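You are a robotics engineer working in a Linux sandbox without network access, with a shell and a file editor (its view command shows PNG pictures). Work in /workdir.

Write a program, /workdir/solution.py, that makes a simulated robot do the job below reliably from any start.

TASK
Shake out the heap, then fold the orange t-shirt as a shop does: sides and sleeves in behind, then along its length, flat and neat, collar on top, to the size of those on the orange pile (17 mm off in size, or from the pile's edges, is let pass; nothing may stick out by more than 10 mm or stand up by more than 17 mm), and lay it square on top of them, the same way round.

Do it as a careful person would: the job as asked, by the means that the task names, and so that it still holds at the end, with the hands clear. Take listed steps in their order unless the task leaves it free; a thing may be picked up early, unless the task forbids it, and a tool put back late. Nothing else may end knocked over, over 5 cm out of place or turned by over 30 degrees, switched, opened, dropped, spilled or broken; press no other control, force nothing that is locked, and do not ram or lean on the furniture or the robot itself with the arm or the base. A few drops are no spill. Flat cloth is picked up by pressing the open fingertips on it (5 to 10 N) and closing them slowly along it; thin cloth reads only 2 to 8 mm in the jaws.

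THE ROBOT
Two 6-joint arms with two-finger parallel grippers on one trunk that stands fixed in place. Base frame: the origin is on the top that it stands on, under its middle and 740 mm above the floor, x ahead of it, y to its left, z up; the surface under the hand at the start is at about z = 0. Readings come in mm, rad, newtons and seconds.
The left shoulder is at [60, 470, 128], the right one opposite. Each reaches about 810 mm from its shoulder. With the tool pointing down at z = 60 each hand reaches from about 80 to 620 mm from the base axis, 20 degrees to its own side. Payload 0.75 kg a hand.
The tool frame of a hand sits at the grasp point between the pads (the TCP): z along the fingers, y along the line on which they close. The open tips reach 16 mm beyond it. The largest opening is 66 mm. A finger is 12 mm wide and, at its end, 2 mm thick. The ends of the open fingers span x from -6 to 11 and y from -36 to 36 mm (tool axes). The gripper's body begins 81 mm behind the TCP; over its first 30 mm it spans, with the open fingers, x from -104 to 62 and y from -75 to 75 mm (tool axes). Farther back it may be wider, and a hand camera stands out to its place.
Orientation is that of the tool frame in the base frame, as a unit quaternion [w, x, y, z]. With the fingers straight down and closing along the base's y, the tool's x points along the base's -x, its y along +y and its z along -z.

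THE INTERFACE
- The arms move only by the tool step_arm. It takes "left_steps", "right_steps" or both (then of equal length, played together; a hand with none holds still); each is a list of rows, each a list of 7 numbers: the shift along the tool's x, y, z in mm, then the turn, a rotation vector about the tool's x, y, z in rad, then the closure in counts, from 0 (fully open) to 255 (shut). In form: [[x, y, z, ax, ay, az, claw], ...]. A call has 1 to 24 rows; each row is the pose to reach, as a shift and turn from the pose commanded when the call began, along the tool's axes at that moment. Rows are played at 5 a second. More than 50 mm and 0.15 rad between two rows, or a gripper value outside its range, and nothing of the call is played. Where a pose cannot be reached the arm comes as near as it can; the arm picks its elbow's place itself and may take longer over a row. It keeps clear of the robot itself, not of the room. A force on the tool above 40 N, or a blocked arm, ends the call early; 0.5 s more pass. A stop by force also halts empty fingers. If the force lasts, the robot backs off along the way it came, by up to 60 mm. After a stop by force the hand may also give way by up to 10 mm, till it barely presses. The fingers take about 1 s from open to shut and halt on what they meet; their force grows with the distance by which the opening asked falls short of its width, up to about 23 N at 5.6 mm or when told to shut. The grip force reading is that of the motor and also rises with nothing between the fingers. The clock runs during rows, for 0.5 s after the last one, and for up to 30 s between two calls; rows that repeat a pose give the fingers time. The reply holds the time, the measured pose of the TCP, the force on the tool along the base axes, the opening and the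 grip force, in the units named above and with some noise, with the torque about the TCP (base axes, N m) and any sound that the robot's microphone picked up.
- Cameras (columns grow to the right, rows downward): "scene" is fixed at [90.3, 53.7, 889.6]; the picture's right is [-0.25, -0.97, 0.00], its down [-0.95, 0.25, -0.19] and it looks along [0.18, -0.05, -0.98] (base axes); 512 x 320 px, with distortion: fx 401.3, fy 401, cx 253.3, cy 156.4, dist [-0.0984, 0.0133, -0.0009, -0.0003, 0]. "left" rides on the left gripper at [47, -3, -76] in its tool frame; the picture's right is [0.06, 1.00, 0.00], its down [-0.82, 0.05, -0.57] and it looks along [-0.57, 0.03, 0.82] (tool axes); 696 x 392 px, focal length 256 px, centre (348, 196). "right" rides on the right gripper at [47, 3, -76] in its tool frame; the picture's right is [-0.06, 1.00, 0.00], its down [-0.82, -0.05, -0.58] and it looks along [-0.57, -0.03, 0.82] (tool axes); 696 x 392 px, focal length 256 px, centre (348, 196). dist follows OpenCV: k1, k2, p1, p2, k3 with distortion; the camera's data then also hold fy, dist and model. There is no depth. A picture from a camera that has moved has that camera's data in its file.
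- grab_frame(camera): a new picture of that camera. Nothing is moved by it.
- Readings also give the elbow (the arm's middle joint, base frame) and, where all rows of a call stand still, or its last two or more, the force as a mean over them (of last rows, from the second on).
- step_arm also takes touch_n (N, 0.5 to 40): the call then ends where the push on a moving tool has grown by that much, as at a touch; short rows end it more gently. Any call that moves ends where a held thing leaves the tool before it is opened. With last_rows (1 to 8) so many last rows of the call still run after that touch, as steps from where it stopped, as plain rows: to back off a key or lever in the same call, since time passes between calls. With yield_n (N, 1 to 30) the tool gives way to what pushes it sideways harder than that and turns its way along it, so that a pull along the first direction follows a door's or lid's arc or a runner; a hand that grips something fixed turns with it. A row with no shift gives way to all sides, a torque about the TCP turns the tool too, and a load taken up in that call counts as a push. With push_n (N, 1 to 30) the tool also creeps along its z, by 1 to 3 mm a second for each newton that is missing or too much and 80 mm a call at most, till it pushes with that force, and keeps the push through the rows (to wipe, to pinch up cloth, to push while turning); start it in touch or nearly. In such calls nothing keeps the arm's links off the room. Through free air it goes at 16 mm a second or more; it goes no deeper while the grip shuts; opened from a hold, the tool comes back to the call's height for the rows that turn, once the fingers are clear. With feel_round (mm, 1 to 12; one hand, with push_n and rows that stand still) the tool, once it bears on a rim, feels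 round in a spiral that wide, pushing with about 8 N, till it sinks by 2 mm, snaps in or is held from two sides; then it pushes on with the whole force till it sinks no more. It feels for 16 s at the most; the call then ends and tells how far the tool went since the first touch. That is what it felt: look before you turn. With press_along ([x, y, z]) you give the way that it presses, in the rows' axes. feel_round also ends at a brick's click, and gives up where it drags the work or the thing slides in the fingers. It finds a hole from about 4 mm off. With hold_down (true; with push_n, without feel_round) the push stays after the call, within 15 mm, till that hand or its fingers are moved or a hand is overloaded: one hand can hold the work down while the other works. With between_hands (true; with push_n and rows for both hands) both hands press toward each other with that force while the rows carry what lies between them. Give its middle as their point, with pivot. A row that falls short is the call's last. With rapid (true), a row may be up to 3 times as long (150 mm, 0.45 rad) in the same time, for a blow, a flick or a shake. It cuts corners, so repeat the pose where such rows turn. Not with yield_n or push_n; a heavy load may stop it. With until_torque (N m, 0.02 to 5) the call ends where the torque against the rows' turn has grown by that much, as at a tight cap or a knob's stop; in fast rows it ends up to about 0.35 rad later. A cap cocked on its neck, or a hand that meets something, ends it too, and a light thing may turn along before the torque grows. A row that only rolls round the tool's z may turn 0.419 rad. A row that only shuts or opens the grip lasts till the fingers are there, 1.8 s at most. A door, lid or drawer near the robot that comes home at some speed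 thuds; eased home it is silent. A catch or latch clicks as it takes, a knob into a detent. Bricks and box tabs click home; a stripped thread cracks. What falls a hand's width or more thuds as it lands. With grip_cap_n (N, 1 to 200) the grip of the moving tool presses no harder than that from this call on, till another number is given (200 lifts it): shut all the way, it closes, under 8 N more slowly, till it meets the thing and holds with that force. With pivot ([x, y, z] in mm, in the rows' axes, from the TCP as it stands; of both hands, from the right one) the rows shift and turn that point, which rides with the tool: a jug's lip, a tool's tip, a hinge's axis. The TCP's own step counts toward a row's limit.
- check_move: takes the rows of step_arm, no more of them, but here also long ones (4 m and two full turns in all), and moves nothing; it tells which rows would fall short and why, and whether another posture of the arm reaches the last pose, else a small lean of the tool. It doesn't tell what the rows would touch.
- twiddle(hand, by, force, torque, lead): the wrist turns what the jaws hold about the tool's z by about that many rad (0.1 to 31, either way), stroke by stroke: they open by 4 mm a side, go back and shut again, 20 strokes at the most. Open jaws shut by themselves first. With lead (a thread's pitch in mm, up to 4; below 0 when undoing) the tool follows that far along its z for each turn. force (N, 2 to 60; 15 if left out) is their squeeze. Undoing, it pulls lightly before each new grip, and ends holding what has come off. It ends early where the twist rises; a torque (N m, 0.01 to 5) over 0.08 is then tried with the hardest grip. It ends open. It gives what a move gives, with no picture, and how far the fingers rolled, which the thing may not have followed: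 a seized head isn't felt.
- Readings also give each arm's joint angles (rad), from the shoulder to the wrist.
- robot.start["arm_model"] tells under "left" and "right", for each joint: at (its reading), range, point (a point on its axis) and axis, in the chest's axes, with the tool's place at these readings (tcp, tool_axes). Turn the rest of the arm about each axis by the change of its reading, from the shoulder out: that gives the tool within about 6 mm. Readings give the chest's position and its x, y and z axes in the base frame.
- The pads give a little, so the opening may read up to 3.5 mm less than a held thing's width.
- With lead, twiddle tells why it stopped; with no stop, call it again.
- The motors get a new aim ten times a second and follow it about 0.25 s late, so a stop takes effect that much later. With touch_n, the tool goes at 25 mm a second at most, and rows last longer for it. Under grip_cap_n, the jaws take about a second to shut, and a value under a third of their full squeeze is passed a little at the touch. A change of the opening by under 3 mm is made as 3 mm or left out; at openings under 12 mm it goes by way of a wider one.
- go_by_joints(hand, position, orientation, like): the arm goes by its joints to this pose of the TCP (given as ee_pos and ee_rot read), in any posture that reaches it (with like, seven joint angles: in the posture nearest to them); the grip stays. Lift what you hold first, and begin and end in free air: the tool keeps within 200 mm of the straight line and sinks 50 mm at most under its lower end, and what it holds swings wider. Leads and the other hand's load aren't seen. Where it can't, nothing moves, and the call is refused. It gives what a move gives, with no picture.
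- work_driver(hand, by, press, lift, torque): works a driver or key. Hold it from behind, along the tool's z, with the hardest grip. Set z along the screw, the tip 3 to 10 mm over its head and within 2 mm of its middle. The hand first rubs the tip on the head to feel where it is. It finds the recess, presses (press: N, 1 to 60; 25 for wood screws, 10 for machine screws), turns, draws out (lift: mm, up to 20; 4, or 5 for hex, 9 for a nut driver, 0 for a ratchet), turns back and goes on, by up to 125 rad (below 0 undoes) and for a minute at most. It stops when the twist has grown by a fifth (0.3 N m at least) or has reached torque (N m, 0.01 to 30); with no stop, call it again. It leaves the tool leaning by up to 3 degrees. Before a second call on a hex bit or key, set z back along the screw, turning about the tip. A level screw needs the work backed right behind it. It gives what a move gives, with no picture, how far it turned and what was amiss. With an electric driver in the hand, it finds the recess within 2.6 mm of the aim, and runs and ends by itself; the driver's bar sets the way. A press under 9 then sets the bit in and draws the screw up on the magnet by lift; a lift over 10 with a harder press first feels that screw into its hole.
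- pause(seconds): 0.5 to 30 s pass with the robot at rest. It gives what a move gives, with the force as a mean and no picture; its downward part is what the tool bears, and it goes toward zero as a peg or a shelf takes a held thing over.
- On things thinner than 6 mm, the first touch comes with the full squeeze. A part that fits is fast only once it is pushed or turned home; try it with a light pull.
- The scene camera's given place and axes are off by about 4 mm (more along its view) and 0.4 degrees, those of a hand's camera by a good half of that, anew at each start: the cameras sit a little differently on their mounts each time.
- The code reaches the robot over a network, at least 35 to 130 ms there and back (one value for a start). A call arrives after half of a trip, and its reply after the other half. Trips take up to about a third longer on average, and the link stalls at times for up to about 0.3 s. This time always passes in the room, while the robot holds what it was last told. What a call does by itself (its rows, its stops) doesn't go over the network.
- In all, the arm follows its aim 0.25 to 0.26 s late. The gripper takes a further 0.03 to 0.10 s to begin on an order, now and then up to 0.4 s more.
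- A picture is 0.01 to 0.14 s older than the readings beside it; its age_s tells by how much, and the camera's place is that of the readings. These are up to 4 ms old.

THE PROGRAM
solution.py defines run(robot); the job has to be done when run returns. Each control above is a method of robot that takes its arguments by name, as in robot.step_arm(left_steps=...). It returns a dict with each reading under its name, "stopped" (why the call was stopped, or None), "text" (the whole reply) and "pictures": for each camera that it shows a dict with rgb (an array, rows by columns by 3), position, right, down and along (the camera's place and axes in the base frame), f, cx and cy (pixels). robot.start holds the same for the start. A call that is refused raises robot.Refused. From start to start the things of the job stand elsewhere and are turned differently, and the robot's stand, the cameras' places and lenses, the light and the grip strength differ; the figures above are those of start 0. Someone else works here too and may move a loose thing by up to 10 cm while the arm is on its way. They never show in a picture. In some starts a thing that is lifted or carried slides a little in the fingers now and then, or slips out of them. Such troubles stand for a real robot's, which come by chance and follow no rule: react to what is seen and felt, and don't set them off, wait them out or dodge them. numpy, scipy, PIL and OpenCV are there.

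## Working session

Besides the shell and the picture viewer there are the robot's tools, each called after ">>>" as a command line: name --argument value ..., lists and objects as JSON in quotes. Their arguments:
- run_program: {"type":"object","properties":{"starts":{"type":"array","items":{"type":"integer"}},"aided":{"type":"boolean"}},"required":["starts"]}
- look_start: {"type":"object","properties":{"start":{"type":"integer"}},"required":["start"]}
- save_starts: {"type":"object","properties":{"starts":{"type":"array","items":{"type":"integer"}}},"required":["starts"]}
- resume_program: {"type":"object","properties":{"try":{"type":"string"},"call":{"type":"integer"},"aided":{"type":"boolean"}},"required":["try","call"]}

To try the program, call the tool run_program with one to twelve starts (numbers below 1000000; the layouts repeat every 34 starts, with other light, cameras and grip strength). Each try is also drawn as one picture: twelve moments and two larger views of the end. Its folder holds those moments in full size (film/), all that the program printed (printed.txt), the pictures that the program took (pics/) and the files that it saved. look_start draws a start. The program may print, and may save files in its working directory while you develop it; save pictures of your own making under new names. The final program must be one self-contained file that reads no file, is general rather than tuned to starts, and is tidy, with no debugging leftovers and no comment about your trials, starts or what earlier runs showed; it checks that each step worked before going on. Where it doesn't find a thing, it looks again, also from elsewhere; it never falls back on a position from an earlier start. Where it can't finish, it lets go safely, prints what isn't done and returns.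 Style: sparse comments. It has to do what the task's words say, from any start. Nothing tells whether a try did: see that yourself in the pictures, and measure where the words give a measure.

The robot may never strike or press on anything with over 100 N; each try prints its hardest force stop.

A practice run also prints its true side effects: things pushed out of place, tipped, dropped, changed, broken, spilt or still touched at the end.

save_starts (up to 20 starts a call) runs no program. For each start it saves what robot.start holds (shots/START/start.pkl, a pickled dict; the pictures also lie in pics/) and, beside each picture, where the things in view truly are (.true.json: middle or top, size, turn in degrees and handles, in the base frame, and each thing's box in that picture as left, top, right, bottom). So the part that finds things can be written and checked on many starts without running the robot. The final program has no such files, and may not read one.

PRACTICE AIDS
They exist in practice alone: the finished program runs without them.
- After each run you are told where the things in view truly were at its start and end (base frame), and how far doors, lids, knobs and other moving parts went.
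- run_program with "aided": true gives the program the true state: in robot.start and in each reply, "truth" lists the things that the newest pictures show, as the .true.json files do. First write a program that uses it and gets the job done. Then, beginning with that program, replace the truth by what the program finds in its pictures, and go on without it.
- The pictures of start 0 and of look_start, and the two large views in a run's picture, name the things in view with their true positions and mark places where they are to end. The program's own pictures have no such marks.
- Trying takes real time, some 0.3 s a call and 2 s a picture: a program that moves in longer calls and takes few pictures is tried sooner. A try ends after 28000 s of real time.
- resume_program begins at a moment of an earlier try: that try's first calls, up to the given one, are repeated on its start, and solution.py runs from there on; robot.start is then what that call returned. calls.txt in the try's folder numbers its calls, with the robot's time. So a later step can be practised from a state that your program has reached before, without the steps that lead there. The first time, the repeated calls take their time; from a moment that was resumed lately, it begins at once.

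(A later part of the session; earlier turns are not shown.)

```bash
cd /workdir && cat g/f_job.py
```

```text
def line_sites(hem, seam, u):
    return {"right": Site(hem, u, pitch=0.1, width=50, skew=0.2), "left": Site(seam, -u, pitch=0.1, width=50, skew=0.2)}


def flap_sites(hem, cuff, v):
    return {"right": Site(hem, -v, 1), "left": Site(cuff, -v, -1)}


def hem_sites(far, near, u):
    return {"right": Site(far, u, 1, -0.3, width=48, lean=0.1), "left": Site(near, u, -1, -0.3, width=48, lean=0.1)}


class Job(Hands):
    """The steps of the task. Left and right are swapped if need be, so that the pile always lies to the right."""

    def overhead(self, h, point, yaw=None):
        yaw = -SIDE[h] * math.pi / 2 if yaw is None else yaw
        P = self.aim(h, xyz(point, 330), tool(yaw, -0.3), OPEN)
        self.travel({h: P}, {h: P, "n": 2})
        return Picture(self.picture(h))

    def survey(self):
        self.park()
        pictures = [Picture(self.picture("scene"))]
        pile = spot_pile(pictures)
        for x, h in itertools.product((120, 330), HANDS):
            if not pile:
                pictures.append(self.overhead(h, vec(x, 230 * SIDE[h])))
                self.park()
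                pile = spot_pile(pictures)
        if seen(pile, "the pile").origin[1] > 0:
            self.mirror()
            pile = Frame(pile.origin * (1, -1), -pile.yaw)
        self.scene = Picture(self.picture("scene"))
        self.room.limit, self.room.wall = find_limit(self.scene) or find_limit(self.overhead("left", vec(350, 150), 0)) or (560, True)
        self.find_pile(pile)
        log("room", self.room.limit, self.room.wall, "mirrored", self.flip[1] < 0)  # DEBUG

    def find_pile(self, guess):
        above = self.overhead("right", guess.origin)
        pile = toward_collar(above, fit_pile(above, seen(spot_pile([above]), "the pile"))[0])
        self.room.pile = pile
        self.park()
        fitted, share = fit_pile(Picture(self.picture("scene")), pile)
        if share > 0.5 and norm(fitted.origin - pile.origin) < 60:
            self.room.pile = fitted
        log("pile hand", pile.origin.round(), round(pile.yaw, 3), "scene", fitted.origin.round(), round(fitted.yaw, 3), round(share, 2))  # DEBUG
        return share > 0.5

    def cost(self, F, cloth, *pairs, weight=1.0):
        """How badly the frames F suit cloth at these (s, t) and these pairs of ways, given in their axes."""
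        room, total = self.room, 0
        for s, t in cloth:
            P = F.at(s, t)
            total += 0.5 * (15 - room.free(P)).clip(0) + 0.5 * (12 - room.off_board(P)).clip(0)
            total += 10 * (1 - np.mean([self.scene.at(P + by, 0, "seen") for by in (30 * X, -30 * X, 30 * Y, -30 * Y)], 0))
        for pair in pairs:
            ways = {h: w.ways(3, 5) if isinstance(w, Site) else w for h, w in pair.items()}
            total += weight * room.strain(ways, F, via=()).min((-1, -2))
        return total

    def plan(self):
        """Chooses where the shirt is laid down after each of its three hangs."""
        def across(lean, *tips):
            return {h: leanings(vec(*tip), swung(tool(-SIDE[h] * math.pi / 2, 0.3), X, lean)) for h, tip in zip(HANDS, tips)}

        far_half = [HEM, CUFF, SEAM, COLLAR]
        line = line_sites(vec(91, 0), vec(91, 412), Y)
        self.shaken_at = self.room.place(lambda F: self.cost(
            F, [(105, 20), (160, 90), (40, 90), (0, -10)], across(0, (248, 230, 160), (248, -230, 160)),
            {"right": Site(vec(60, 95), heading(0.34), 1)}) + 0.15 * self.cost(F, [(-176, 140), (-200, 250)]), vec(215, -47), 0.35)
        self.spread_at = self.room.place(lambda F: self.cost(
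            F, far_half + [COLLAR * (1, -1), CUFF * (1, -1), HEM * (1, -1), (100, -154), (0, 0), (345, -255)], line,
            across(0, (-250, 330, 14), (-143, -30, 20))) + self.cost(
            F, [], across(0.9, (270, 300, 470), (270, 0, 450)), weight=0.12), vec(300, -45), 0)
        self.folded_at = self.room.place(lambda F: self.cost(
            F, far_half + [(s, -92) for s in (0, 100, 415, 450)] + [(0, 0)], flap_sites(vec(154, 17), CUFF[::-1], X),
            hem_sites(vec(73, 0), vec(-73, 0), Y), across(0.4, (-92, 430, 12), (-92, -15, 12))) + self.cost(
            F, [], across(0.6, (245, 400, 350), (245, 15, 350)), line, weight=0.2) + 0.5 * np.min(
            [self.drag_cost(F, drag) for drag in (110, 190)], 0), vec(290, -75), 0)

    def stack_sites(self, far, near, u):
        """The grips at the ends of the fold, shared out so that the hands uncross on their way to the pile."""
        hands = HANDS if wrap(self.room.pile.yaw - angle_of(-u)) > 0 else HANDS[::-1]
        return {h: Site(p, u, facing, 0.45, width=VAR["width"], lean=VAR["lean"], skew=0.3) for h, p, facing in zip(hands, (far, near), (-1, 1))}

    def drag_cost(self, F, drag):
        fold, hem = 200 - drag, 335 - drag
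        ends = {h: leanings(vec(-73 * SIDE[h], hem, 30), edge_tool(math.pi / 2, -SIDE[h], 0, -0.3), 0.3) for h in HANDS}
        stack = self.stack_sites(vec(73, fold), vec(-73, fold), Y)
        return self.cost(F, [(fold - 30, t) for t in (-92, 0, 92)], ends, stack)

    def look(self, z=4.0, hands=HANDS):
        """The map and outline of the shirt; a hand's camera adds what the scene camera cannot show."""
        self.park(hands)
        view = Map([Picture(self.picture("scene"))], z, self.room.pile)
        outline = view.outline(vec(280, 60), 460)
        for h in hands[::-1]:
            if outline is None:
                hidden = vec(330, 150 * SIDE[h])[None]
            else:
                hidden = outline[~np.all([view.shows(outline + 9 * d) for d in (X, Y, -X, -Y)], 0)]
            if outline is None or (len(hidden) > 25 and len(hands) == 2):
                point = hidden[len(hidden) // 2]
                h = "left" if point[1] > 0 else "right"
                log("    hidden", point.round())  # DEBUG
                view.add(self.overhead(h, np.minimum(point, (self.room.limit - 110, 999))), point)
                outline = view.outline(vec(280, 60), 460)
        return view, seen(outline, "the shirt")

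    def farthest_out(self, F, t, *stations):
        """The hands' distance from the frame's axis, cut down to what the wall or the table's end allows."""
        end = min(self.room.limit + (-35 if self.room.wall else 25), 630)
        return min(t, *((end - F.at(s, 0)[0]) / F.v[0] for s in stations))

    def shake_out(self):
        """Lifts the heap by its farthest ends, shakes it and lays it down; the left hand keeps its end."""
        view, outline = self.look(8)
        tag("heap")  # DEBUG
        ends, sites = sorted(farthest_ends(outline), key=lambda p: -p[1]), {}
        for h, p, q in zip(HANDS, ends, ends[::-1]):
            middle = corner(view, p)
            inward = unit(unit(middle - p) + unit(q - p))
            sites[h] = Site(middle - 18 * inward, inward, pitch=0.3, depth=18, skew=0.7)
        self.grab(view, sites, 70)
        F = self.shaken_at

        def pair(centre, apart, z):
            return {h: self.aim(h, xyz(centre + SIDE[h] * apart / 2 * F.u, z), tool(F.yaw - 1.5 * SIDE[h], 0.6)) for h in HANDS}

        middle, top = np.mean(ends, 0), F.at(34, 103)
        forward = np.clip(200 - middle[0], 0, 150) * X
        self.move({h: self.aim(h, self.cmd[h].tip + xyz(forward, 60), self.cmd[h].R) for h in HANDS},
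                  pair((middle + forward + top) / 2, max(300, norm(ends[0] - ends[1])), 260), pair(top, 400, 400), pair(top, 460, 410))
        self.shake((0, 0, -70), (0, 0, 0), (0, 0, -70))
        self.move(*[pair(F.at(0, t), 460, z) for t, z in ((-15, 350), (-5, 315), (136, 216), (248, 160))])
        self.holding.discard("right")
        self.move({"right": self.cmd["right"].but(grip=OPEN, by=xyz(-3 * F.u, 3))})

    def spread(self):
        """Takes the hem's corner under the held cuff, shakes the shirt between the two and lays it out flat."""
        view, outline = self.look(hands=("right",))
        tag("dropped")  # DEBUG
        s, t = self.shaken_at.of(outline)
        tip = outline[np.argmax(0.5 * s - t)]
        n = turned(unit(corner(view, tip, 60) - tip), math.pi / 4)
        hem, out = seen(view.edge(tip - 45 * left_of(n) + 30 * n, -n, 30, 70), "the hem")
        side = seen(view.rim(hem - 14 * out, -left_of(out), 90), "the hem's corner")
        self.grab(view, {"right": Site(side + 14 * out + 16 * left_of(out), -out, 1)}, 40)
        F = self.spread_at

        def hang(s, hem, cuff, lean=0.0, pitch=0.3, apart=312):
            span = math.sqrt(apart**2 - norm(vec(*hem) - cuff) ** 2)
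            return {"right": self.aim("right", xyz(F.at(s, hem[0]), hem[1]), swung(edge_tool(F.yaw + math.pi / 2, 1, 0.5 + pitch), F.v, lean)),
                    "left": self.aim("left", xyz(F.at(s + span, cuff[0]), cuff[1]), swung(tool(F.yaw - math.pi / 2, pitch), F.v, lean))}

        self.move(hang(0, (-60, 220), (60, 260), apart=295), hang(-45, (20, 505), (20, 419), pitch=0.5))
        self.shake(*[xyz(k * 50 * F.v, -10) for k in (-1, 1, -1, 1)], *[(0, 0, z) for z in (0, -90, 0, -90)])
        far, tilt = self.farthest_out(F, 270, 0, 305), VAR["tilt"]
        z, rise = 425 + 150 * tilt, 312 * math.sin(0.27 - tilt)
        self.move(hang(0, (far, z), (far, z + rise), 0.5), *[
            hang(0, (far - (far + 143) * k**0.85, (z - 20) * (1 - k) + 14), (far - (far + 235) * k**0.85, (z - 20 + rise) * (1 - k) + 14),
                 0.5 * (1 - k), 0.3 * (1 - k), 312 - 8 * k) for k in np.linspace(0.1, 1, 7)])
        self.release({"right": -F.u, "left": unit(F.u - 0.5 * F.v)}, 26)

    def flat_shirt(self, guess):
        """Looks at the shirt laid out. Gives its map, outline, a frame on its far side and the collar's far point."""
        view, outline = self.look()
        F, fit = fit_shirt(view, guess)
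        tag("flat")  # DEBUG
        log("fit", round(fit, 2), F.origin.round(), round(F.yaw, 2))  # DEBUG
        if fit < 0.55:
            raise Failed("the shirt does not lie spread out")
        side, out = seen(view.edge(F.at(120, 100), F.v, 85, 110), "the shirt's side")
        G = Frame(side, angle_of(out))
        return view, outline, G, collar_point(outline, G, -103)

    def turn_over(self, view, G, collar):
        """Lifts the shirt by the line of the first fold and lays it on its other face, the side and sleeve on top."""
        inside = -G.of(collar)[1]
        t = 33 - inside if 88 < inside < 120 else -70
        hem, seam = (seen(view.rim(G.at(s, t), k * G.u, 220), "the shirt's end") for s, k in ((0, -1), (180, 1)))
        log("line", round(t), "collar", round(inside), "length", round(norm(hem - seam)))  # DEBUG
        self.grab(view, line_sites(hem, seam, G.u), 40)
        F, apart = self.folded_at, self.stretch(415)

        def line(s, t, z, lean):
            return {h: self.aim(h, xyz(F.at(s + apart * (h == "left"), t), z), swung(tool(F.yaw - SIDE[h] * math.pi / 2, 0.3), F.v, lean))
                    for h in HANDS}

        self.move(line(-10, 60, 400, 0))
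        self.shake((0, 0, -70), (0, 0, 0), (0, 0, -70))
        far = self.farthest_out(F, 245, 0, 400)
        self.move(line(15, far - 5, 370, 0.3), line(15, far, 335, 0.3),
                  *[line(15, far - (far + 77) * k**0.85, 320 * (1 - k) + 26, 0.3 + 0.2 * k) for k in np.linspace(0.1, 1, 6)])
        self.settle({h: xyz(self.cmd[h].tip[:2] - 15 * F.v, 9) for h in HANDS})
        self.release({h: SIDE[h] * F.u for h in HANDS}, 34)

    def first_fold(self):
        """Turns the shirt over until it lies face down with its near side folded in."""
        view, outline, G, collar = self.flat_shirt(self.spread_at)
        log("neckline", round(neckline(view, collar, G), 4))  # DEBUG
        for _ in range(4):
            self.turn_over(view, G, collar)
            view, outline, G, collar = self.flat_shirt(self.folded_at)
            front, inside = neckline(view, collar, G), -G.of(collar)[1]
            log("neckline", round(front, 4), "collar", round(inside))  # DEBUG
            if front < 0.011:
                return view, outline
        raise Failed("the shirt does not come to lie face down")

    def second_fold(self, view, outline):
        """Folds the far side and sleeve in. Gives a frame on the middle line of the strip."""
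        near, out = seen(view.edge(self.folded_at.at(205, -30), -self.folded_at.v, 160, 130), "the first fold")
        F = Frame(near, angle_of(-out))
        cuff = outline[np.argmax(F.of(outline)[1])]
        hem = seen(view.edge(F.at(-100, 190), -F.u, 30, 170), "the hem")
        side = seen(view.edge(hem[0] + 60 * F.u, F.v, 45, 130), "the shirt's side")
        sites = flap_sites(meet(hem, side) + 17 * F.u, cuff - 2 * F.v, F.v)
        log("hem corner", round(F.of(sites["right"].edge)[1]), "cuff", round(F.of(cuff)[1]))  # DEBUG
        grips = self.grab(view, sites, 25)
        starts, ends = {h: edge - depth * F.v for h, (edge, depth) in grips.items()}, {}
        for h, taken_up in (("right", 26), ("left", 36)):
            ends[h] = grips[h][0] - (2 * (F.of(sites[h].edge)[1] - WIDTH) - taken_up) * F.v

        def arc(h, a):
            z = 16 + 10 * a / math.pi + 0.8 * (norm(ends[h] - starts[h]) / 2 - 10) * math.sin(a)
            return self.aim(h, xyz(starts[h] + (ends[h] - starts[h]) * (1 - math.cos(a)) / 2, z),
                            edge_tool(F.yaw + math.pi, -SIDE[h], 0.15 - 0.7 * a / math.pi, 0.1))

        self.move(*[{h: arc(h, a) for h in HANDS} for a in np.linspace(0.13, 0.93, 7) * math.pi])
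        self.settle({"right": xyz(ends["right"], 12), "left": xyz(ends["left"], 22)})
        self.release({h: -F.v for h in HANDS}, 32, 30)
        return Frame(F.at(0, WIDTH / 2), F.yaw)

    def measure(self, F, half, z):
        """Looks at the folded shirt round F. Gives its map, a frame in the middle of its right end, its length and width."""
        view, outline = self.look(z)
        far, near = (seen(view.edge(F.origin, k * F.v, half, 150), "a side of the shirt") for k in (1, -1))
        middle = (far[0] + near[0]) / 2, unit(far[1] - near[1])
        end = seen(view.edge(middle[0], -left_of(middle[1]), 60, 300), "the end of the shirt")
        F = Frame(meet(end, middle), angle_of(middle[1]))
        return view, F, F.of(outline)[0].max(), (far[0] - near[0]) @ F.v

    def corners(self, view, F, inset):
        """The points of the right end that lie `inset` from the far and the near side."""
        sides = (seen(view.edge(F.at(45, 0), k * F.v, 25, 150), "a side of the shirt")[0] - k * inset * F.v for k in (1, -1))
        return [seen(view.rim(p, -F.u, 90), "a corner of the shirt") for p in sides]

    def third_fold(self, F):
        """Draws the strip within reach by its hem and folds that up toward the collar."""
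        view, F, length, width = self.measure(F, 150, 7)
        tag("strip")  # DEBUG
        log("strip", round(length), round(width))  # DEBUG
        drag = min(range(90, 251, 20), key=lambda d: self.drag_cost(Frame(F.origin[None], vec(F.yaw)), d)[0])
        grips = self.grab(view, hem_sites(*self.corners(view, F, 19), F.u))

        def hem_at(s, z, lean):
            return {h: self.aim(h, xyz(grips[h][0] - 3 * SIDE[h] * F.v + s * F.u, z), edge_tool(F.yaw + math.pi / 2, -SIDE[h], lean, -0.3))
                    for h in HANDS}

        back = 105 - drag
        self.move(hem_at(min(back + 60, 30), 110, 0.2), hem_at(back, 180, 0.2), hem_at(back - 15, 150, 0.2))
        view = Map([Picture(self.picture("scene"))], 8)
        tag("dragged")  # DEBUG
        tops = [F.of(p)[0] for p in (view.rim(F.at(length - drag - 70, t), F.u, 150) for t in range(-70, 71, 5)) if p is not None]
        collar = max(tops) if len(tops) > 12 else length - drag
        log("drag", drag, "moved", round(length - collar), len(tops))  # DEBUG
        end, fold = collar - (2 * LENGTH - length + 64), collar - LENGTH
        self.move(hem_at(fold - 60, 150, 0.1), *[hem_at(fold + (end - fold) * math.sin(a), 34 + (end - fold - 12) * math.cos(a), -0.5 * math.sin(a))
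                                                for a in (0, 0.35, 0.7, 1.05, 1.35)])
        self.settle({h: P.tip for h, P in hem_at(end, 30, 0).items()})
        self.release({h: F.u for h in HANDS}, 34, 26)
        return Frame(F.at(collar - LENGTH / 2, 0), F.yaw)

    def sight(self, poses):
        """Holds the empty hands over these poses on the pile; gives the pile as each hand's camera places it."""
        self.hover({h: P.but(grip=OPEN) for h, P in poses.items()}, 34)
        found = {h: fit_pile(Picture(self.picture(h)), self.room.pile, P.tip[:2])[0] for h, P in poses.items()}
        self.rise(poses)
        shifts = {h: found[h].at(*self.room.pile.of(P.tip[:2])) - P.tip[:2] for h, P in poses.items()}
        log("    sight", {h: (poses[h].tip.round().tolist(), shifts[h].round().tolist(), round(found[h].yaw, 3)) for h in poses})  # DEBUG
        return shifts

    def landing(self, places, facings):
        """Finds poses to lay the shirt down with, as near the pile's fold as both hands get, and tries them empty.

        Gives them, each hand's offset there, and by how much they fall short across and along the pile."""
        room, pile, ways, starts = self.room, self.room.pile, {}, {}
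        skew, pitch, lean = (a.ravel() for a in np.meshgrid((-0.25, 0, 0.25), np.arange(-0.4, 1.25, 0.2), (-0.3, 0, 0.3, 0.55)))
        for h, p in places.items():
            ways[h] = (np.tile(xyz(p, PILE_TOP + 12), (len(skew), 1)), edge_tool(pile.yaw + skew, facings[h], lean, pitch),
                       20 * abs(skew) + 8 * abs(pitch - 0.45) + 10 * abs(lean - 0.55))
            starts[h] = leanings(xyz(p + 225 * pile.v, 250), edge_tool(pile.yaw, facings[h], 0, 0.6), 0.3, 0.9)
        s, t = (a.ravel() for a in np.meshgrid((-120, -90, -60, -35, 0, 35, 60, 90, 120), (0, *range(40, 181, 20))))
        shifted, via = Frame(pile.at(s, t) - pile.origin, 0 * s), [xyz(-20 * pile.v, 15), xyz(70 * pile.v, 90)]
        cost = room.strain(ways, shifted, via).min((-1, -2)) + 0.5 * room.strain(starts, shifted, ()).min((-1, -2))
        cost += 0.12 * t + 18 * (t > 0) + 0.2 * abs(s) + (s != 0) * (28 + (10 - room.free(pile.at(s + 95 * np.sign(s), t - 110))).clip(0))
        for _ in range(4):
            k = cost.argmin()
            log("landing short", s[k], t[k], "cost", round(cost[k]))  # DEBUG
            poses = room.best({h: (tips + xyz(shifted.origin[k], 0), R, c) for h, (tips, R, c) in ways.items()}, via=via)
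            try:
                return poses, self.sight(poses), (s[k], t[k])
            except Failed:
                self.rise(HANDS)
                cost[(abs(s) <= abs(s[k])) & (t <= t[k] + 20)] = np.inf
        raise Failed("the hands do not reach the pile together")

    def transfer(self, F):
        """Lifts the folded shirt by its fold with both hands and lays it face up on the pile."""
        self.find_pile(self.room.pile)
        view, F, length, width = self.measure(F, 60, 15)
        tag("stack")  # DEBUG
        log("stack", round(length), round(width))  # DEBUG
        pile, sites = self.room.pile, self.stack_sites(*self.corners(view, F, VAR["inset"]), F.u)
        across = {h: F.of(s.edge)[1] for h, s in sites.items()}
        ends, shifts, short = self.landing({h: pile.at(across[h], FOLD + 22) for h in sites}, {h: -s.facing for h, s in sites.items()})
        self.park()
        grips = self.grab(view, sites, 45)
        starts = {h: self.cmd[h] for h in sites}
        for h, (edge, depth) in grips.items():
            slid = (edge - self.offset[h] - sites[h].edge) @ F.v
            ends[h] = ends[h].but(by=xyz(shifts[h] + (depth - 22) * pile.v + (slid + np.sign(across[h])) * pile.u, 0))
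        hang = length - np.mean([depth for _, depth in grips.values()])
        self.move(*[{h: self.aim(h, xyz(grips[h][0] + s * F.u, z), P.R) for h, P in starts.items()} for s, z in ((60, 140), (125, 225), (140, 310))])
        drop = hang - 12 - (PILE_TOP if short[1] > 60 else 0)

        def laying(k, z):
            return {h: self.aim(h, P.tip + xyz((hang + VAR["run"]) * (1 - k**0.8) * pile.v, z), P.R) for h, P in ends.items()}

        self.move(*self.swing(self.cmd, laying(0, 248)))
        snap(self, "hung")  # DEBUG
        self.move(laying(0, drop + 8))
        self.settle({h: self.cmd[h].tip for h in HANDS})
        self.move(*[laying(k, drop * (1 - k) + 6 * k) for k in np.linspace(0.06, 0.96, 10)])
        self.settle({h: P.tip for h, P in ends.items()})
        snap(self, "landed", *HANDS)  # DEBUG
        self.laid = True
        self.release({h: -pile.v for h in HANDS}, 40, 24)
        return short, length, width

    def swing(self, start, end):
        """Legs that carry and turn the two hands together, as if they held a stick."""
        (a, p), (b, q) = (((P["left"].tip + P["right"].tip) / 2, (P["left"].tip - P["right"].tip)[:2] / 2) for P in (start, end))
        turn, legs = wrap(angle_of(q) - angle_of(p)), []
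        for k in (0.2, 0.4, 0.6, 0.8):
            half = unit(turned(p, k * turn)) * (norm(p) + k * (norm(q) - norm(p)))
            legs.append({h: self.aim(h, a + k * (b - a) + SIDE[h] * xyz(half, 0), start[h].toward(end[h], k).R) for h in HANDS})
        return legs + [end]

    def pull(self, edge, by):
        """Takes the shirt on the pile by the middle of an edge and draws it along, low, with one hand."""
        n = -unit(by)
        via = [xyz(by, 0), xyz(by / 2, 0), (0, 0, 110)]
        site = min((Site(edge, n, facing, width=56, lean=0.3, z=PILE_TOP) for facing in (1, -1)),
                   key=lambda s: self.room.strain({"right": s.ways()}, via=via).min())
        pose = self.room.best({"right": site.ways()}, via=via)["right"]
        self.offset["right"] = self.sight({"right": pose.but(by=xyz(by, 0))})["right"]
        edge, depth = self.grab(None, {"right": site}, 25)["right"]
        end = xyz(edge + depth * n + by, PILE_TOP + 12)
        self.move({"right": self.aim("right", end + xyz(8 * n, 10), self.cmd["right"].R), "n": int(norm(by) / 25) + 1})
        self.settle({"right": end})
        snap(self, "pulled", "right")  # DEBUG
        self.release({"right": -n}, 40, 24)

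    def square_up(self, short, length, width):
        pile, (s, t) = self.room.pile, short
        self.park()
        snap(self, "laid")  # DEBUG
        if t:
            self.overhead("right", pile.origin)  # DEBUG
            self.pull(pile.at(s, FOLD + t), -t * pile.v)
        if s:
            self.overhead("right", pile.origin)  # DEBUG
            self.pull(pile.at(s - np.sign(s) * width / 2, 0), -s * pile.u)
        self.overhead("right", pile.origin)
        self.park()
        snap(self, "end")  # DEBUG

    def put_down(self):
        """Lays whatever the hands hold on the table and clears them away."""
        hands = [h for h in self.holding if self.opening(h) >= 1.2]
        self.holding = set()
        if hands and not self.laid:
            centre = np.mean([self.cmd[h].tip[:2] for h in hands], 0)
            for t, z in ((120, None), (-60, 30)):
                by = self.folded_at.at(190, t) - centre - (110 * Y if hands == ["right"] else 0)
                self.go({h: self.aim(h, xyz(self.cmd[h].tip[:2] + by, z or max(self.cmd[h].tip[2], 300)), self.cmd[h].R) for h in hands})
                centre = centre + by
        self.go({**{h: self.cmd[h].but(grip=OPEN) for h in HANDS}, "n": 3},
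                {h: self.aim(h, xyz(self.cmd[h].tip, max(self.cmd[h].tip[2], 150)), self.cmd[h].R, OPEN) for h in HANDS})
        with contextlib.suppress(Failed):
            self.park()


def run(robot):
    job = Job(robot)
    begin(robot, job)  # DEBUG
    try:
        job.survey()
        job.plan()
    except Failed as trouble:
        print(f"Nothing is done: {trouble}.")
        return
    for _ in range(VAR["rounds"]):
        try:
            job.shake_out()
            job.spread()
            strip = job.second_fold(*job.first_fold())
            job.square_up(*job.transfer(job.third_fold(strip)))
            return
        except (Failed, robot.Refused) as trouble:
            print(f"Trouble: {trouble}.")
            log("TROUBLE", trouble)  # DEBUG
            job.put_down()
            if job.laid:
                break
    print("Not done: the shirt does not lie neatly folded on the pile.")
```

```bash
cd /workdir && cat g/d_plan.py g/e_hands.py
```

```text
def wrist_and_elbow(h, tip, R):
    """Where wrist and elbow are for a pose, and its margin to the arm's limits, roughly in mm."""
    w = tip - 216 * R[..., 2] - SHOULDER[h]
    d, r = norm(w), norm(w[..., :2])
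    c = d.clip(50, 605)
    up = np.arctan2(w[..., 2], r) + np.arccos((306**2 + c * c - 300**2) / (2 * 306 * c))
    out, z = w * (1, 1, 0) / (r[..., None] + 1e-9), vec(0, 0, 1)
    elbow = 306 * (np.cos(up)[..., None] * out + np.sin(up)[..., None] * z)
    fore = (w * (c / d)[..., None] - elbow) / 300
    side = np.cross(z, out)
    along, across, over = ((a[..., None] * R).sum(-2) for a in (fore, side, np.cross(fore, side)))
    q2, q4 = math.pi / 2 - up - 0.196, np.arctan2(across[..., 2], -over[..., 2])
    q5, q6 = np.arccos(along[..., 2].clip(-1, 1)), np.arctan2(-along[..., 1], -along[..., 0])
    slack = np.min([602 - d, d - 190, 300 * (1.21 - q2), 200 * (2.16 - q5), 200 * (q5 - 0.25),
                    200 * (2.6 - abs(q4)), 200 * (2.9 - abs(q6))], 0)
    return w + SHOULDER[h], elbow + SHOULDER[h], slack


def body(tip, R):
    return tip[..., None, :] + BALLS @ np.swapaxes(R, -1, -2)


def gap(a, b):
    """The room between two grippers, each given as (tips, axes)."""
    return (norm(body(*a)[..., None, :] - body(*b)[..., None, :, :]) - RADII[:, None] - RADII).min((-1, -2))


def short_of(margin, wanted=20):
    return (wanted - margin).clip(0) + 3 * (-margin).clip(0)


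def leanings(tip, R, step=0.4, most=1.2):
    """Ways to be at a place, as (tips, axes, costs): R itself and R leant to any side."""
    w = patch(vec(0, 0), most, step).reshape(-1, 2)
    w = np.pad(w[norm(w) < most + 0.05], ((0, 0), (0, 1)))
    return np.broadcast_to(tip, w.shape), Rotation.from_rotvec(w).as_matrix() @ R, 25 * norm(w)


def within_reach(h, P):
    if wrist_and_elbow(h, P.tip, P.R)[2] > 3:
        return P
    tips, R, cost = leanings(P.tip, P.R, 0.05)
    return Pose(P.tip, R[np.argmin(cost + 5 * short_of(wrist_and_elbow(h, tips, R)[2], 4))], P.grip)


class Site:
    """A place to grip, by a point of the cloth's edge and the way inward from it.

    With `facing` (+1 or -1) the outer finger goes under the edge; without, both fingers pinch `depth` inside it."""

    def __init__(self, edge, inward, facing=0, pitch=0.0, depth=15, width=44, lean=0.15, z=0.0, skew=0.24):
        self.edge, self.inward, self.facing, self.z = np.array(edge, float), inward, facing, z
        self.pitch, self.depth, self.width, self.lean, self.skew = pitch, depth, width, lean, skew

    def ways(self, skews=5, pitches=17):
        skew, pitch = (a.ravel() for a in np.meshgrid(np.linspace(-self.skew, self.skew, skews), np.linspace(-0.8, 0.8, pitches)))
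        yaw, cost = angle_of(self.inward) + skew, 7 * abs(skew) / self.skew + 12 * abs(pitch - self.pitch)
        if not self.facing:
            return np.tile(xyz(self.edge + self.depth * self.inward, self.z), (len(yaw), 1)), tool(yaw, pitch), cost
        R = edge_tool(yaw, self.facing, self.lean, pitch)
        return xyz(self.edge - 9 * self.inward, self.z) + self.facing * self.width / 2 * R[..., 1], R, cost


class Room:
    """What the hands and the shirt have to keep clear of."""

    def __init__(self):
        self.limit, self.wall, self.pile, self.top = 480.0, True, None, PILE_TOP

    def free(self, P):
        """How far table points lie from the table's ends and from the robot's feet."""
        return np.min([self.limit - P[..., 0], P[..., 0] + 40, norm(P) - 48,
                       *(norm(P - s[:2]) - 100 for s in SHOULDER.values())], 0)

    def off_board(self, P):
        return -depth_in(P, self.pile.origin, self.pile.yaw, BOARD)

    def margin(self, h, tip, R):
        wrist, elbow, slack = wrist_and_elbow(h, tip, R)
        arm = wrist[..., None, :] + (elbow - wrist)[..., None, :] * vec(0.2, 0.4, 0.6)[:, None]
        C = np.concatenate([body(tip, R), arm], -2)
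        flat, z = C[..., :2], C[..., 2]
        up = unit(MAST_TOP)
        far = [z + 12, norm(C - (C @ up)[..., None] * up) - 22, np.hypot((norm(flat) - 45).clip(0), (z - 50).clip(0)),
               *(np.hypot((norm(flat - s[:2]) - 68).clip(0), (z - 190).clip(0)) for s in SHOULDER.values())]
        if self.wall:
            far.append(self.limit - 5 - C[..., 0])
        if self.pile:
            beside = -depth_in(flat, self.pile.origin, self.pile.yaw, FOLDED)
            far.append(np.hypot(beside.clip(0), (z - self.top).clip(0)) + 6)
        foot = np.maximum(norm(tip[..., :2] - SHOULDER[h][:2]) - 112, tip[..., 2] - 90)
        return np.minimum(np.minimum(slack, foot), (np.min(far, 0) - np.append(RADII, (36, 36, 36))).min(-1))

    def strain(self, ways, F=None, via=((0, 0, 40),)):
        """How badly each choice among the hands' ways suits, come to by `via`; F holds the frames they are given in."""
        costs = []
        for h, (tips, R, cost) in ways.items():
            if F:
                Q = spin("ZY", F.yaw, 0)[..., None, :, :]
                tips, R = (Q @ tips[..., None])[..., 0] + (F.origin @ np.eye(2, 3))[..., None, :], Q @ R
            costs.append(cost + short_of(np.min([self.margin(h, tips + by, R) for by in ((0, 0, 0), *via)], 0)))
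        if len(ways) == 1:
            return costs[0][..., None]
        a, b = ways.values()
        return costs[0][..., :, None] + costs[1][..., None, :] + short_of(gap((a[0][:, None], a[1][:, None]), b[:2]), 14)

    def best(self, ways, **options):
        strain = self.strain(ways, **options)
        picks = np.unravel_index(strain.argmin(), strain.shape)
        log("    strain", round(strain.min()))  # DEBUG
        return {h: Pose(w[0][k], w[1][k]) for (h, w), k in zip(ways.items(), picks)}

    def aim(self, h, tip, R, grip=SHUT):
        """The pose with the fingertips at `tip`, leaning from R no more than reach and room demand."""
        tips, R, cost = leanings(tip, R, 0.1)
        return Pose(tip, R[np.argmin(cost + short_of(self.margin(h, tips, R)))], grip)

    def apart(self, leg):
        """The leg, with the two grippers leant away from each other if they would meet."""
        if not all(h in leg for h in HANDS) or gap(*((leg[h].tip, leg[h].R) for h in HANDS)) > 5:
            return leg
        poses = self.best({h: leanings(leg[h].tip, leg[h].R, 0.15, 0.6) for h in HANDS}, via=())
        return {**leg, **{h: P.but(grip=leg[h].grip) for h, P in poses.items()}}

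    def place(self, cost, centre, yaw):
        """The frame round the preferred one that has the least cost."""
        best = vec(0, 0, 0)
        for span, n in (((200, 200, 0.6), (9, 9, 7)), ((36, 36, 0.14), (5, 5, 5))):
            x = best + np.stack(np.meshgrid(*map(np.linspace, np.negative(span), span, n)), -1).reshape(-1, 3)
            total = cost(Frame(centre + x[:, :2], yaw + x[:, 2])) + 0.06 * norm(x[:, :2]) + 30 * abs(x[:, 2])
            best = x[total.argmin()]
        log("    place", np.round(centre + best[:2]), round(yaw + best[2], 2), "cost", round(total.min()))  # DEBUG
        return Frame(centre + best[:2], yaw + best[2])


def seen(found, what):
    if found is None:
        raise Failed(f"{what} is not to be seen")
    return found


class Hands(Arms):
    """Takes hold of cloth, carries it and lets it go."""

    def __init__(self, robot):
        super().__init__(robot)
        self.room, self.holding, self.laid = Room(), set(), False
        self.aim = self.room.aim
        # Where each hand's readings put a point, less where the scene camera puts it.
        self.offset = {h: vec(0, 0) for h in HANDS}

    def move(self, *legs, **options):
        legs = [self.room.apart(leg) for leg in legs]
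        arrived = self.go(*legs, **options)
        if any(self.opening(h) < 1.2 for h in self.holding):
            raise Failed("the shirt slipped out of a hand")
        if not arrived and not self.go(legs[-1]):
            raise Failed("an arm did not get where it should")

    def travel(self, poses, *then):
        """Goes through free air, round the front of the mast and the way that the wrists can roll."""
        halfway = {}
        for h, P in poses.items():
            start, M = self.cmd[h], self.cmd[h].toward(P, 0.5)
            tip = np.maximum(M.tip, (170, -999, 190)) if norm(P.tip - start.tip) > 250 else M.tip
            rolls = [wrap(angle_of(Q.R[:, 1]) - math.pi / 2 - angle_of(Q.tip - SHOULDER[h])) for Q in (start, P)]
            R = M.R if abs(rolls[0] - rolls[1]) < 2.6 else tool(angle_of(tip - SHOULDER[h]) + np.mean(rolls))
            halfway[h] = self.aim(h, tip, R, P.grip)
        self.move(halfway, poses, *then)

    def park(self, hands=HANDS):
        poses = {h: Pose((300, 530 * SIDE[h], 250), tool(-0.9 * SIDE[h]), OPEN) for h in hands}
        poses = {h: P for h, P in poses.items() if norm(self.cmd[h].tip - P.tip) > 5}
        if poses:
            self.travel(poses)

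    def settle(self, tips):
        """Brings the fingertips as they are read to these places."""
        self.move({**{h: self.cmd[h].but(by=np.clip(p - self.tip(h), -30, 30)) for h, p in tips.items()}, "n": 2})

    def hover(self, poses, height=24):
        legs = [{h: P.but(by=(0, 0, z)) for h, P in poses.items()} for z in (height + 20, height)]
        if any(norm(self.cmd[h].tip - P.tip) > 90 for h, P in poses.items()):
            self.travel({h: self.aim(h, P.tip + (0, 0, 110), P.R, P.grip) for h, P in poses.items()}, *legs)
        else:
            self.move(*legs)
        # A press leaves the arm's aim at an unknown height, so take it anew from the readings.
        for h in poses:
            self.cmd[h] = self.cmd[h].but(by=(0, 0, self.tip(h)[2] - 3 - self.cmd[h].tip[2]))

    def locate(self, h, view, site, first):
        """Where the hand's own camera puts the site's edge point."""
        close = Map([Picture(self.picture(h))], view.z)
        if first:
            self.offset[h] = shift_between(view, close, site.edge, self.offset[h])
        edge, n = site.edge + self.offset[h], site.inward
        rim = close.edge(edge + 22 * n, -n, 8, 60)
        log("    align", h, np.round(self.offset[h]), "rim", rim and round((rim[0] - edge) @ n, 1))  # DEBUG
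        return rim[0] if rim and abs((rim[0] - edge) @ n) < (6 if first else 30) else edge

    def press_and_shut(self, poses, force):
        """Presses the open fingertips down at these poses and shuts them slowly along what they rest on."""
        options, above = {"push_n": force}, {}
        for h, P in poses.items():
            up = P.R[:, 2] / P.R[2, 2]
            if len(poses) == 1:
                up, options["press_along"] = vec(0, 0, 1), -self.cmd[h].R[2]
            above[h] = P.but(by=13 * up + xyz(np.clip(self.cmd[h].tip - self.tip(h), -6, 6), 0))
        legs = [{**above, "n": 2}, {**above, "n": 6}]
        for k in range(1, 10):
            t = min(k / 7, 1)
            legs.append({h: P.but(by=vec(0, 0, -t * 33 * (1 - P.grip / SHUT) * abs(P.R[2, 1])) + 0.8 * (-1) ** k * P.R[:, 0],
                                  grip=P.grip + t * (SHUT - P.grip)) for h, P in above.items()})
        if not self.go(*legs, **options):
            self.go({**{h: self.cmd[h].but(grip=SHUT, by=(0, 0, -6)) for h in poses}, "n": 2})

    def grab(self, view, sites, lift=30):
        """Grips at the sites and lifts. Gives, by hand, the edge point beside the tips and how far inside it they shut."""
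        todo, grips = dict(sites), {}
        for attempt in range(3):
            poses = {h: P.but(grip=counts(todo[h].width)) for h, P in self.room.best({h: s.ways() for h, s in todo.items()}).items()}
            self.hover({h: P.but(by=xyz(self.offset[h], 0)) for h, P in poses.items()})
            edges = {h: self.locate(h, view, s, attempt == 0) if view else s.edge + self.offset[h] for h, s in todo.items()}
            self.press_and_shut({h: P.but(by=xyz(edges[h] - todo[h].edge, 0)) for h, P in poses.items()}, 5 + attempt)
            for h, s in todo.items():
                depth = (self.tip(h)[:2] - edges[h]) @ s.inward
                grips[h] = self.tip(h)[:2] - depth * s.inward, depth
            self.go({h: within_reach(h, Pose(xyz(self.cmd[h].tip, s.z + lift), self.cmd[h].R)) for h, s in todo.items()})
            for h in todo:  # DEBUG
                self.picture(h)  # DEBUG
                log("GRIP", h, "op", self.opening(h), "in", round(grips[h][1]), "side", round((grips[h][0] - edges[h]) @ left_of(todo[h].inward)))  # DEBUG
            self.holding |= {h for h in todo if self.opening(h) >= 1.2}
            todo = {h: s for h, s in todo.items() if h not in self.holding}
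            if not todo:
                return grips
            for s in todo.values():
                s.width, s.depth, s.lean = min(s.width + 6, 64), s.depth + 4, (0.3, 0.0, 0.0)[attempt]
        raise Failed("the fingers did not get the cloth")

    def release(self, outward, width=32, back=32):
        """Opens the jaws, the lower finger staying where it is, and draws them out level."""
        self.holding -= set(outward)
        opened = {h: self.cmd[h].but(grip=counts(width), by=xyz(3 * d, 0) + 0.4 * width * self.cmd[h].R[2, 1] * self.cmd[h].R[:, 1])
                  for h, d in outward.items()}
        clear = {h: self.aim(h, P.tip + xyz(back * outward[h], 10), P.R, P.grip) for h, P in opened.items()}
        self.go({**opened, "n": 2}, self.room.apart({**clear, "n": 2}))
        self.rise(outward)

    def rise(self, hands):
        up = {}
        for h in hands:
            P = self.cmd[h]
            out = (P.tip - SHOULDER[h])[:2]
            up[h] = self.aim(h, P.tip + xyz(unit(out) * np.clip(170 - norm(out), 0, 50), 90), P.R, P.grip)
        self.go(self.room.apart(up))

    def shake(self, *shifts):
        top = {h: self.cmd[h] for h in HANDS}
        self.move(*[{h: P.but(by=by) for h, P in top.items()} for by in (*shifts, (0, 0, 0), (0, 0, 0))], rapid=True)

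    def stretch(self, limit):
        """Draws the hands apart until the cloth between them pulls; gives their distance as commanded."""
        for step in range(6):
            span = (self.tip("left") - self.tip("right")) * (1, 1, 0)
            pull = (self.force("right") - self.force("left")) @ unit(span) / 2
            log("    stretch", round(norm(span)), round(pull, 1))  # DEBUG
            if (pull > 4.5 and step) or norm(span) > limit:
                break
            self.move({h: self.cmd[h].but(by=SIDE[h] * (10 if norm(span) < limit - 50 else 5) * unit(span)) for h in HANDS})
        return norm((self.cmd["left"].tip - self.cmd["right"].tip)[:2])
```

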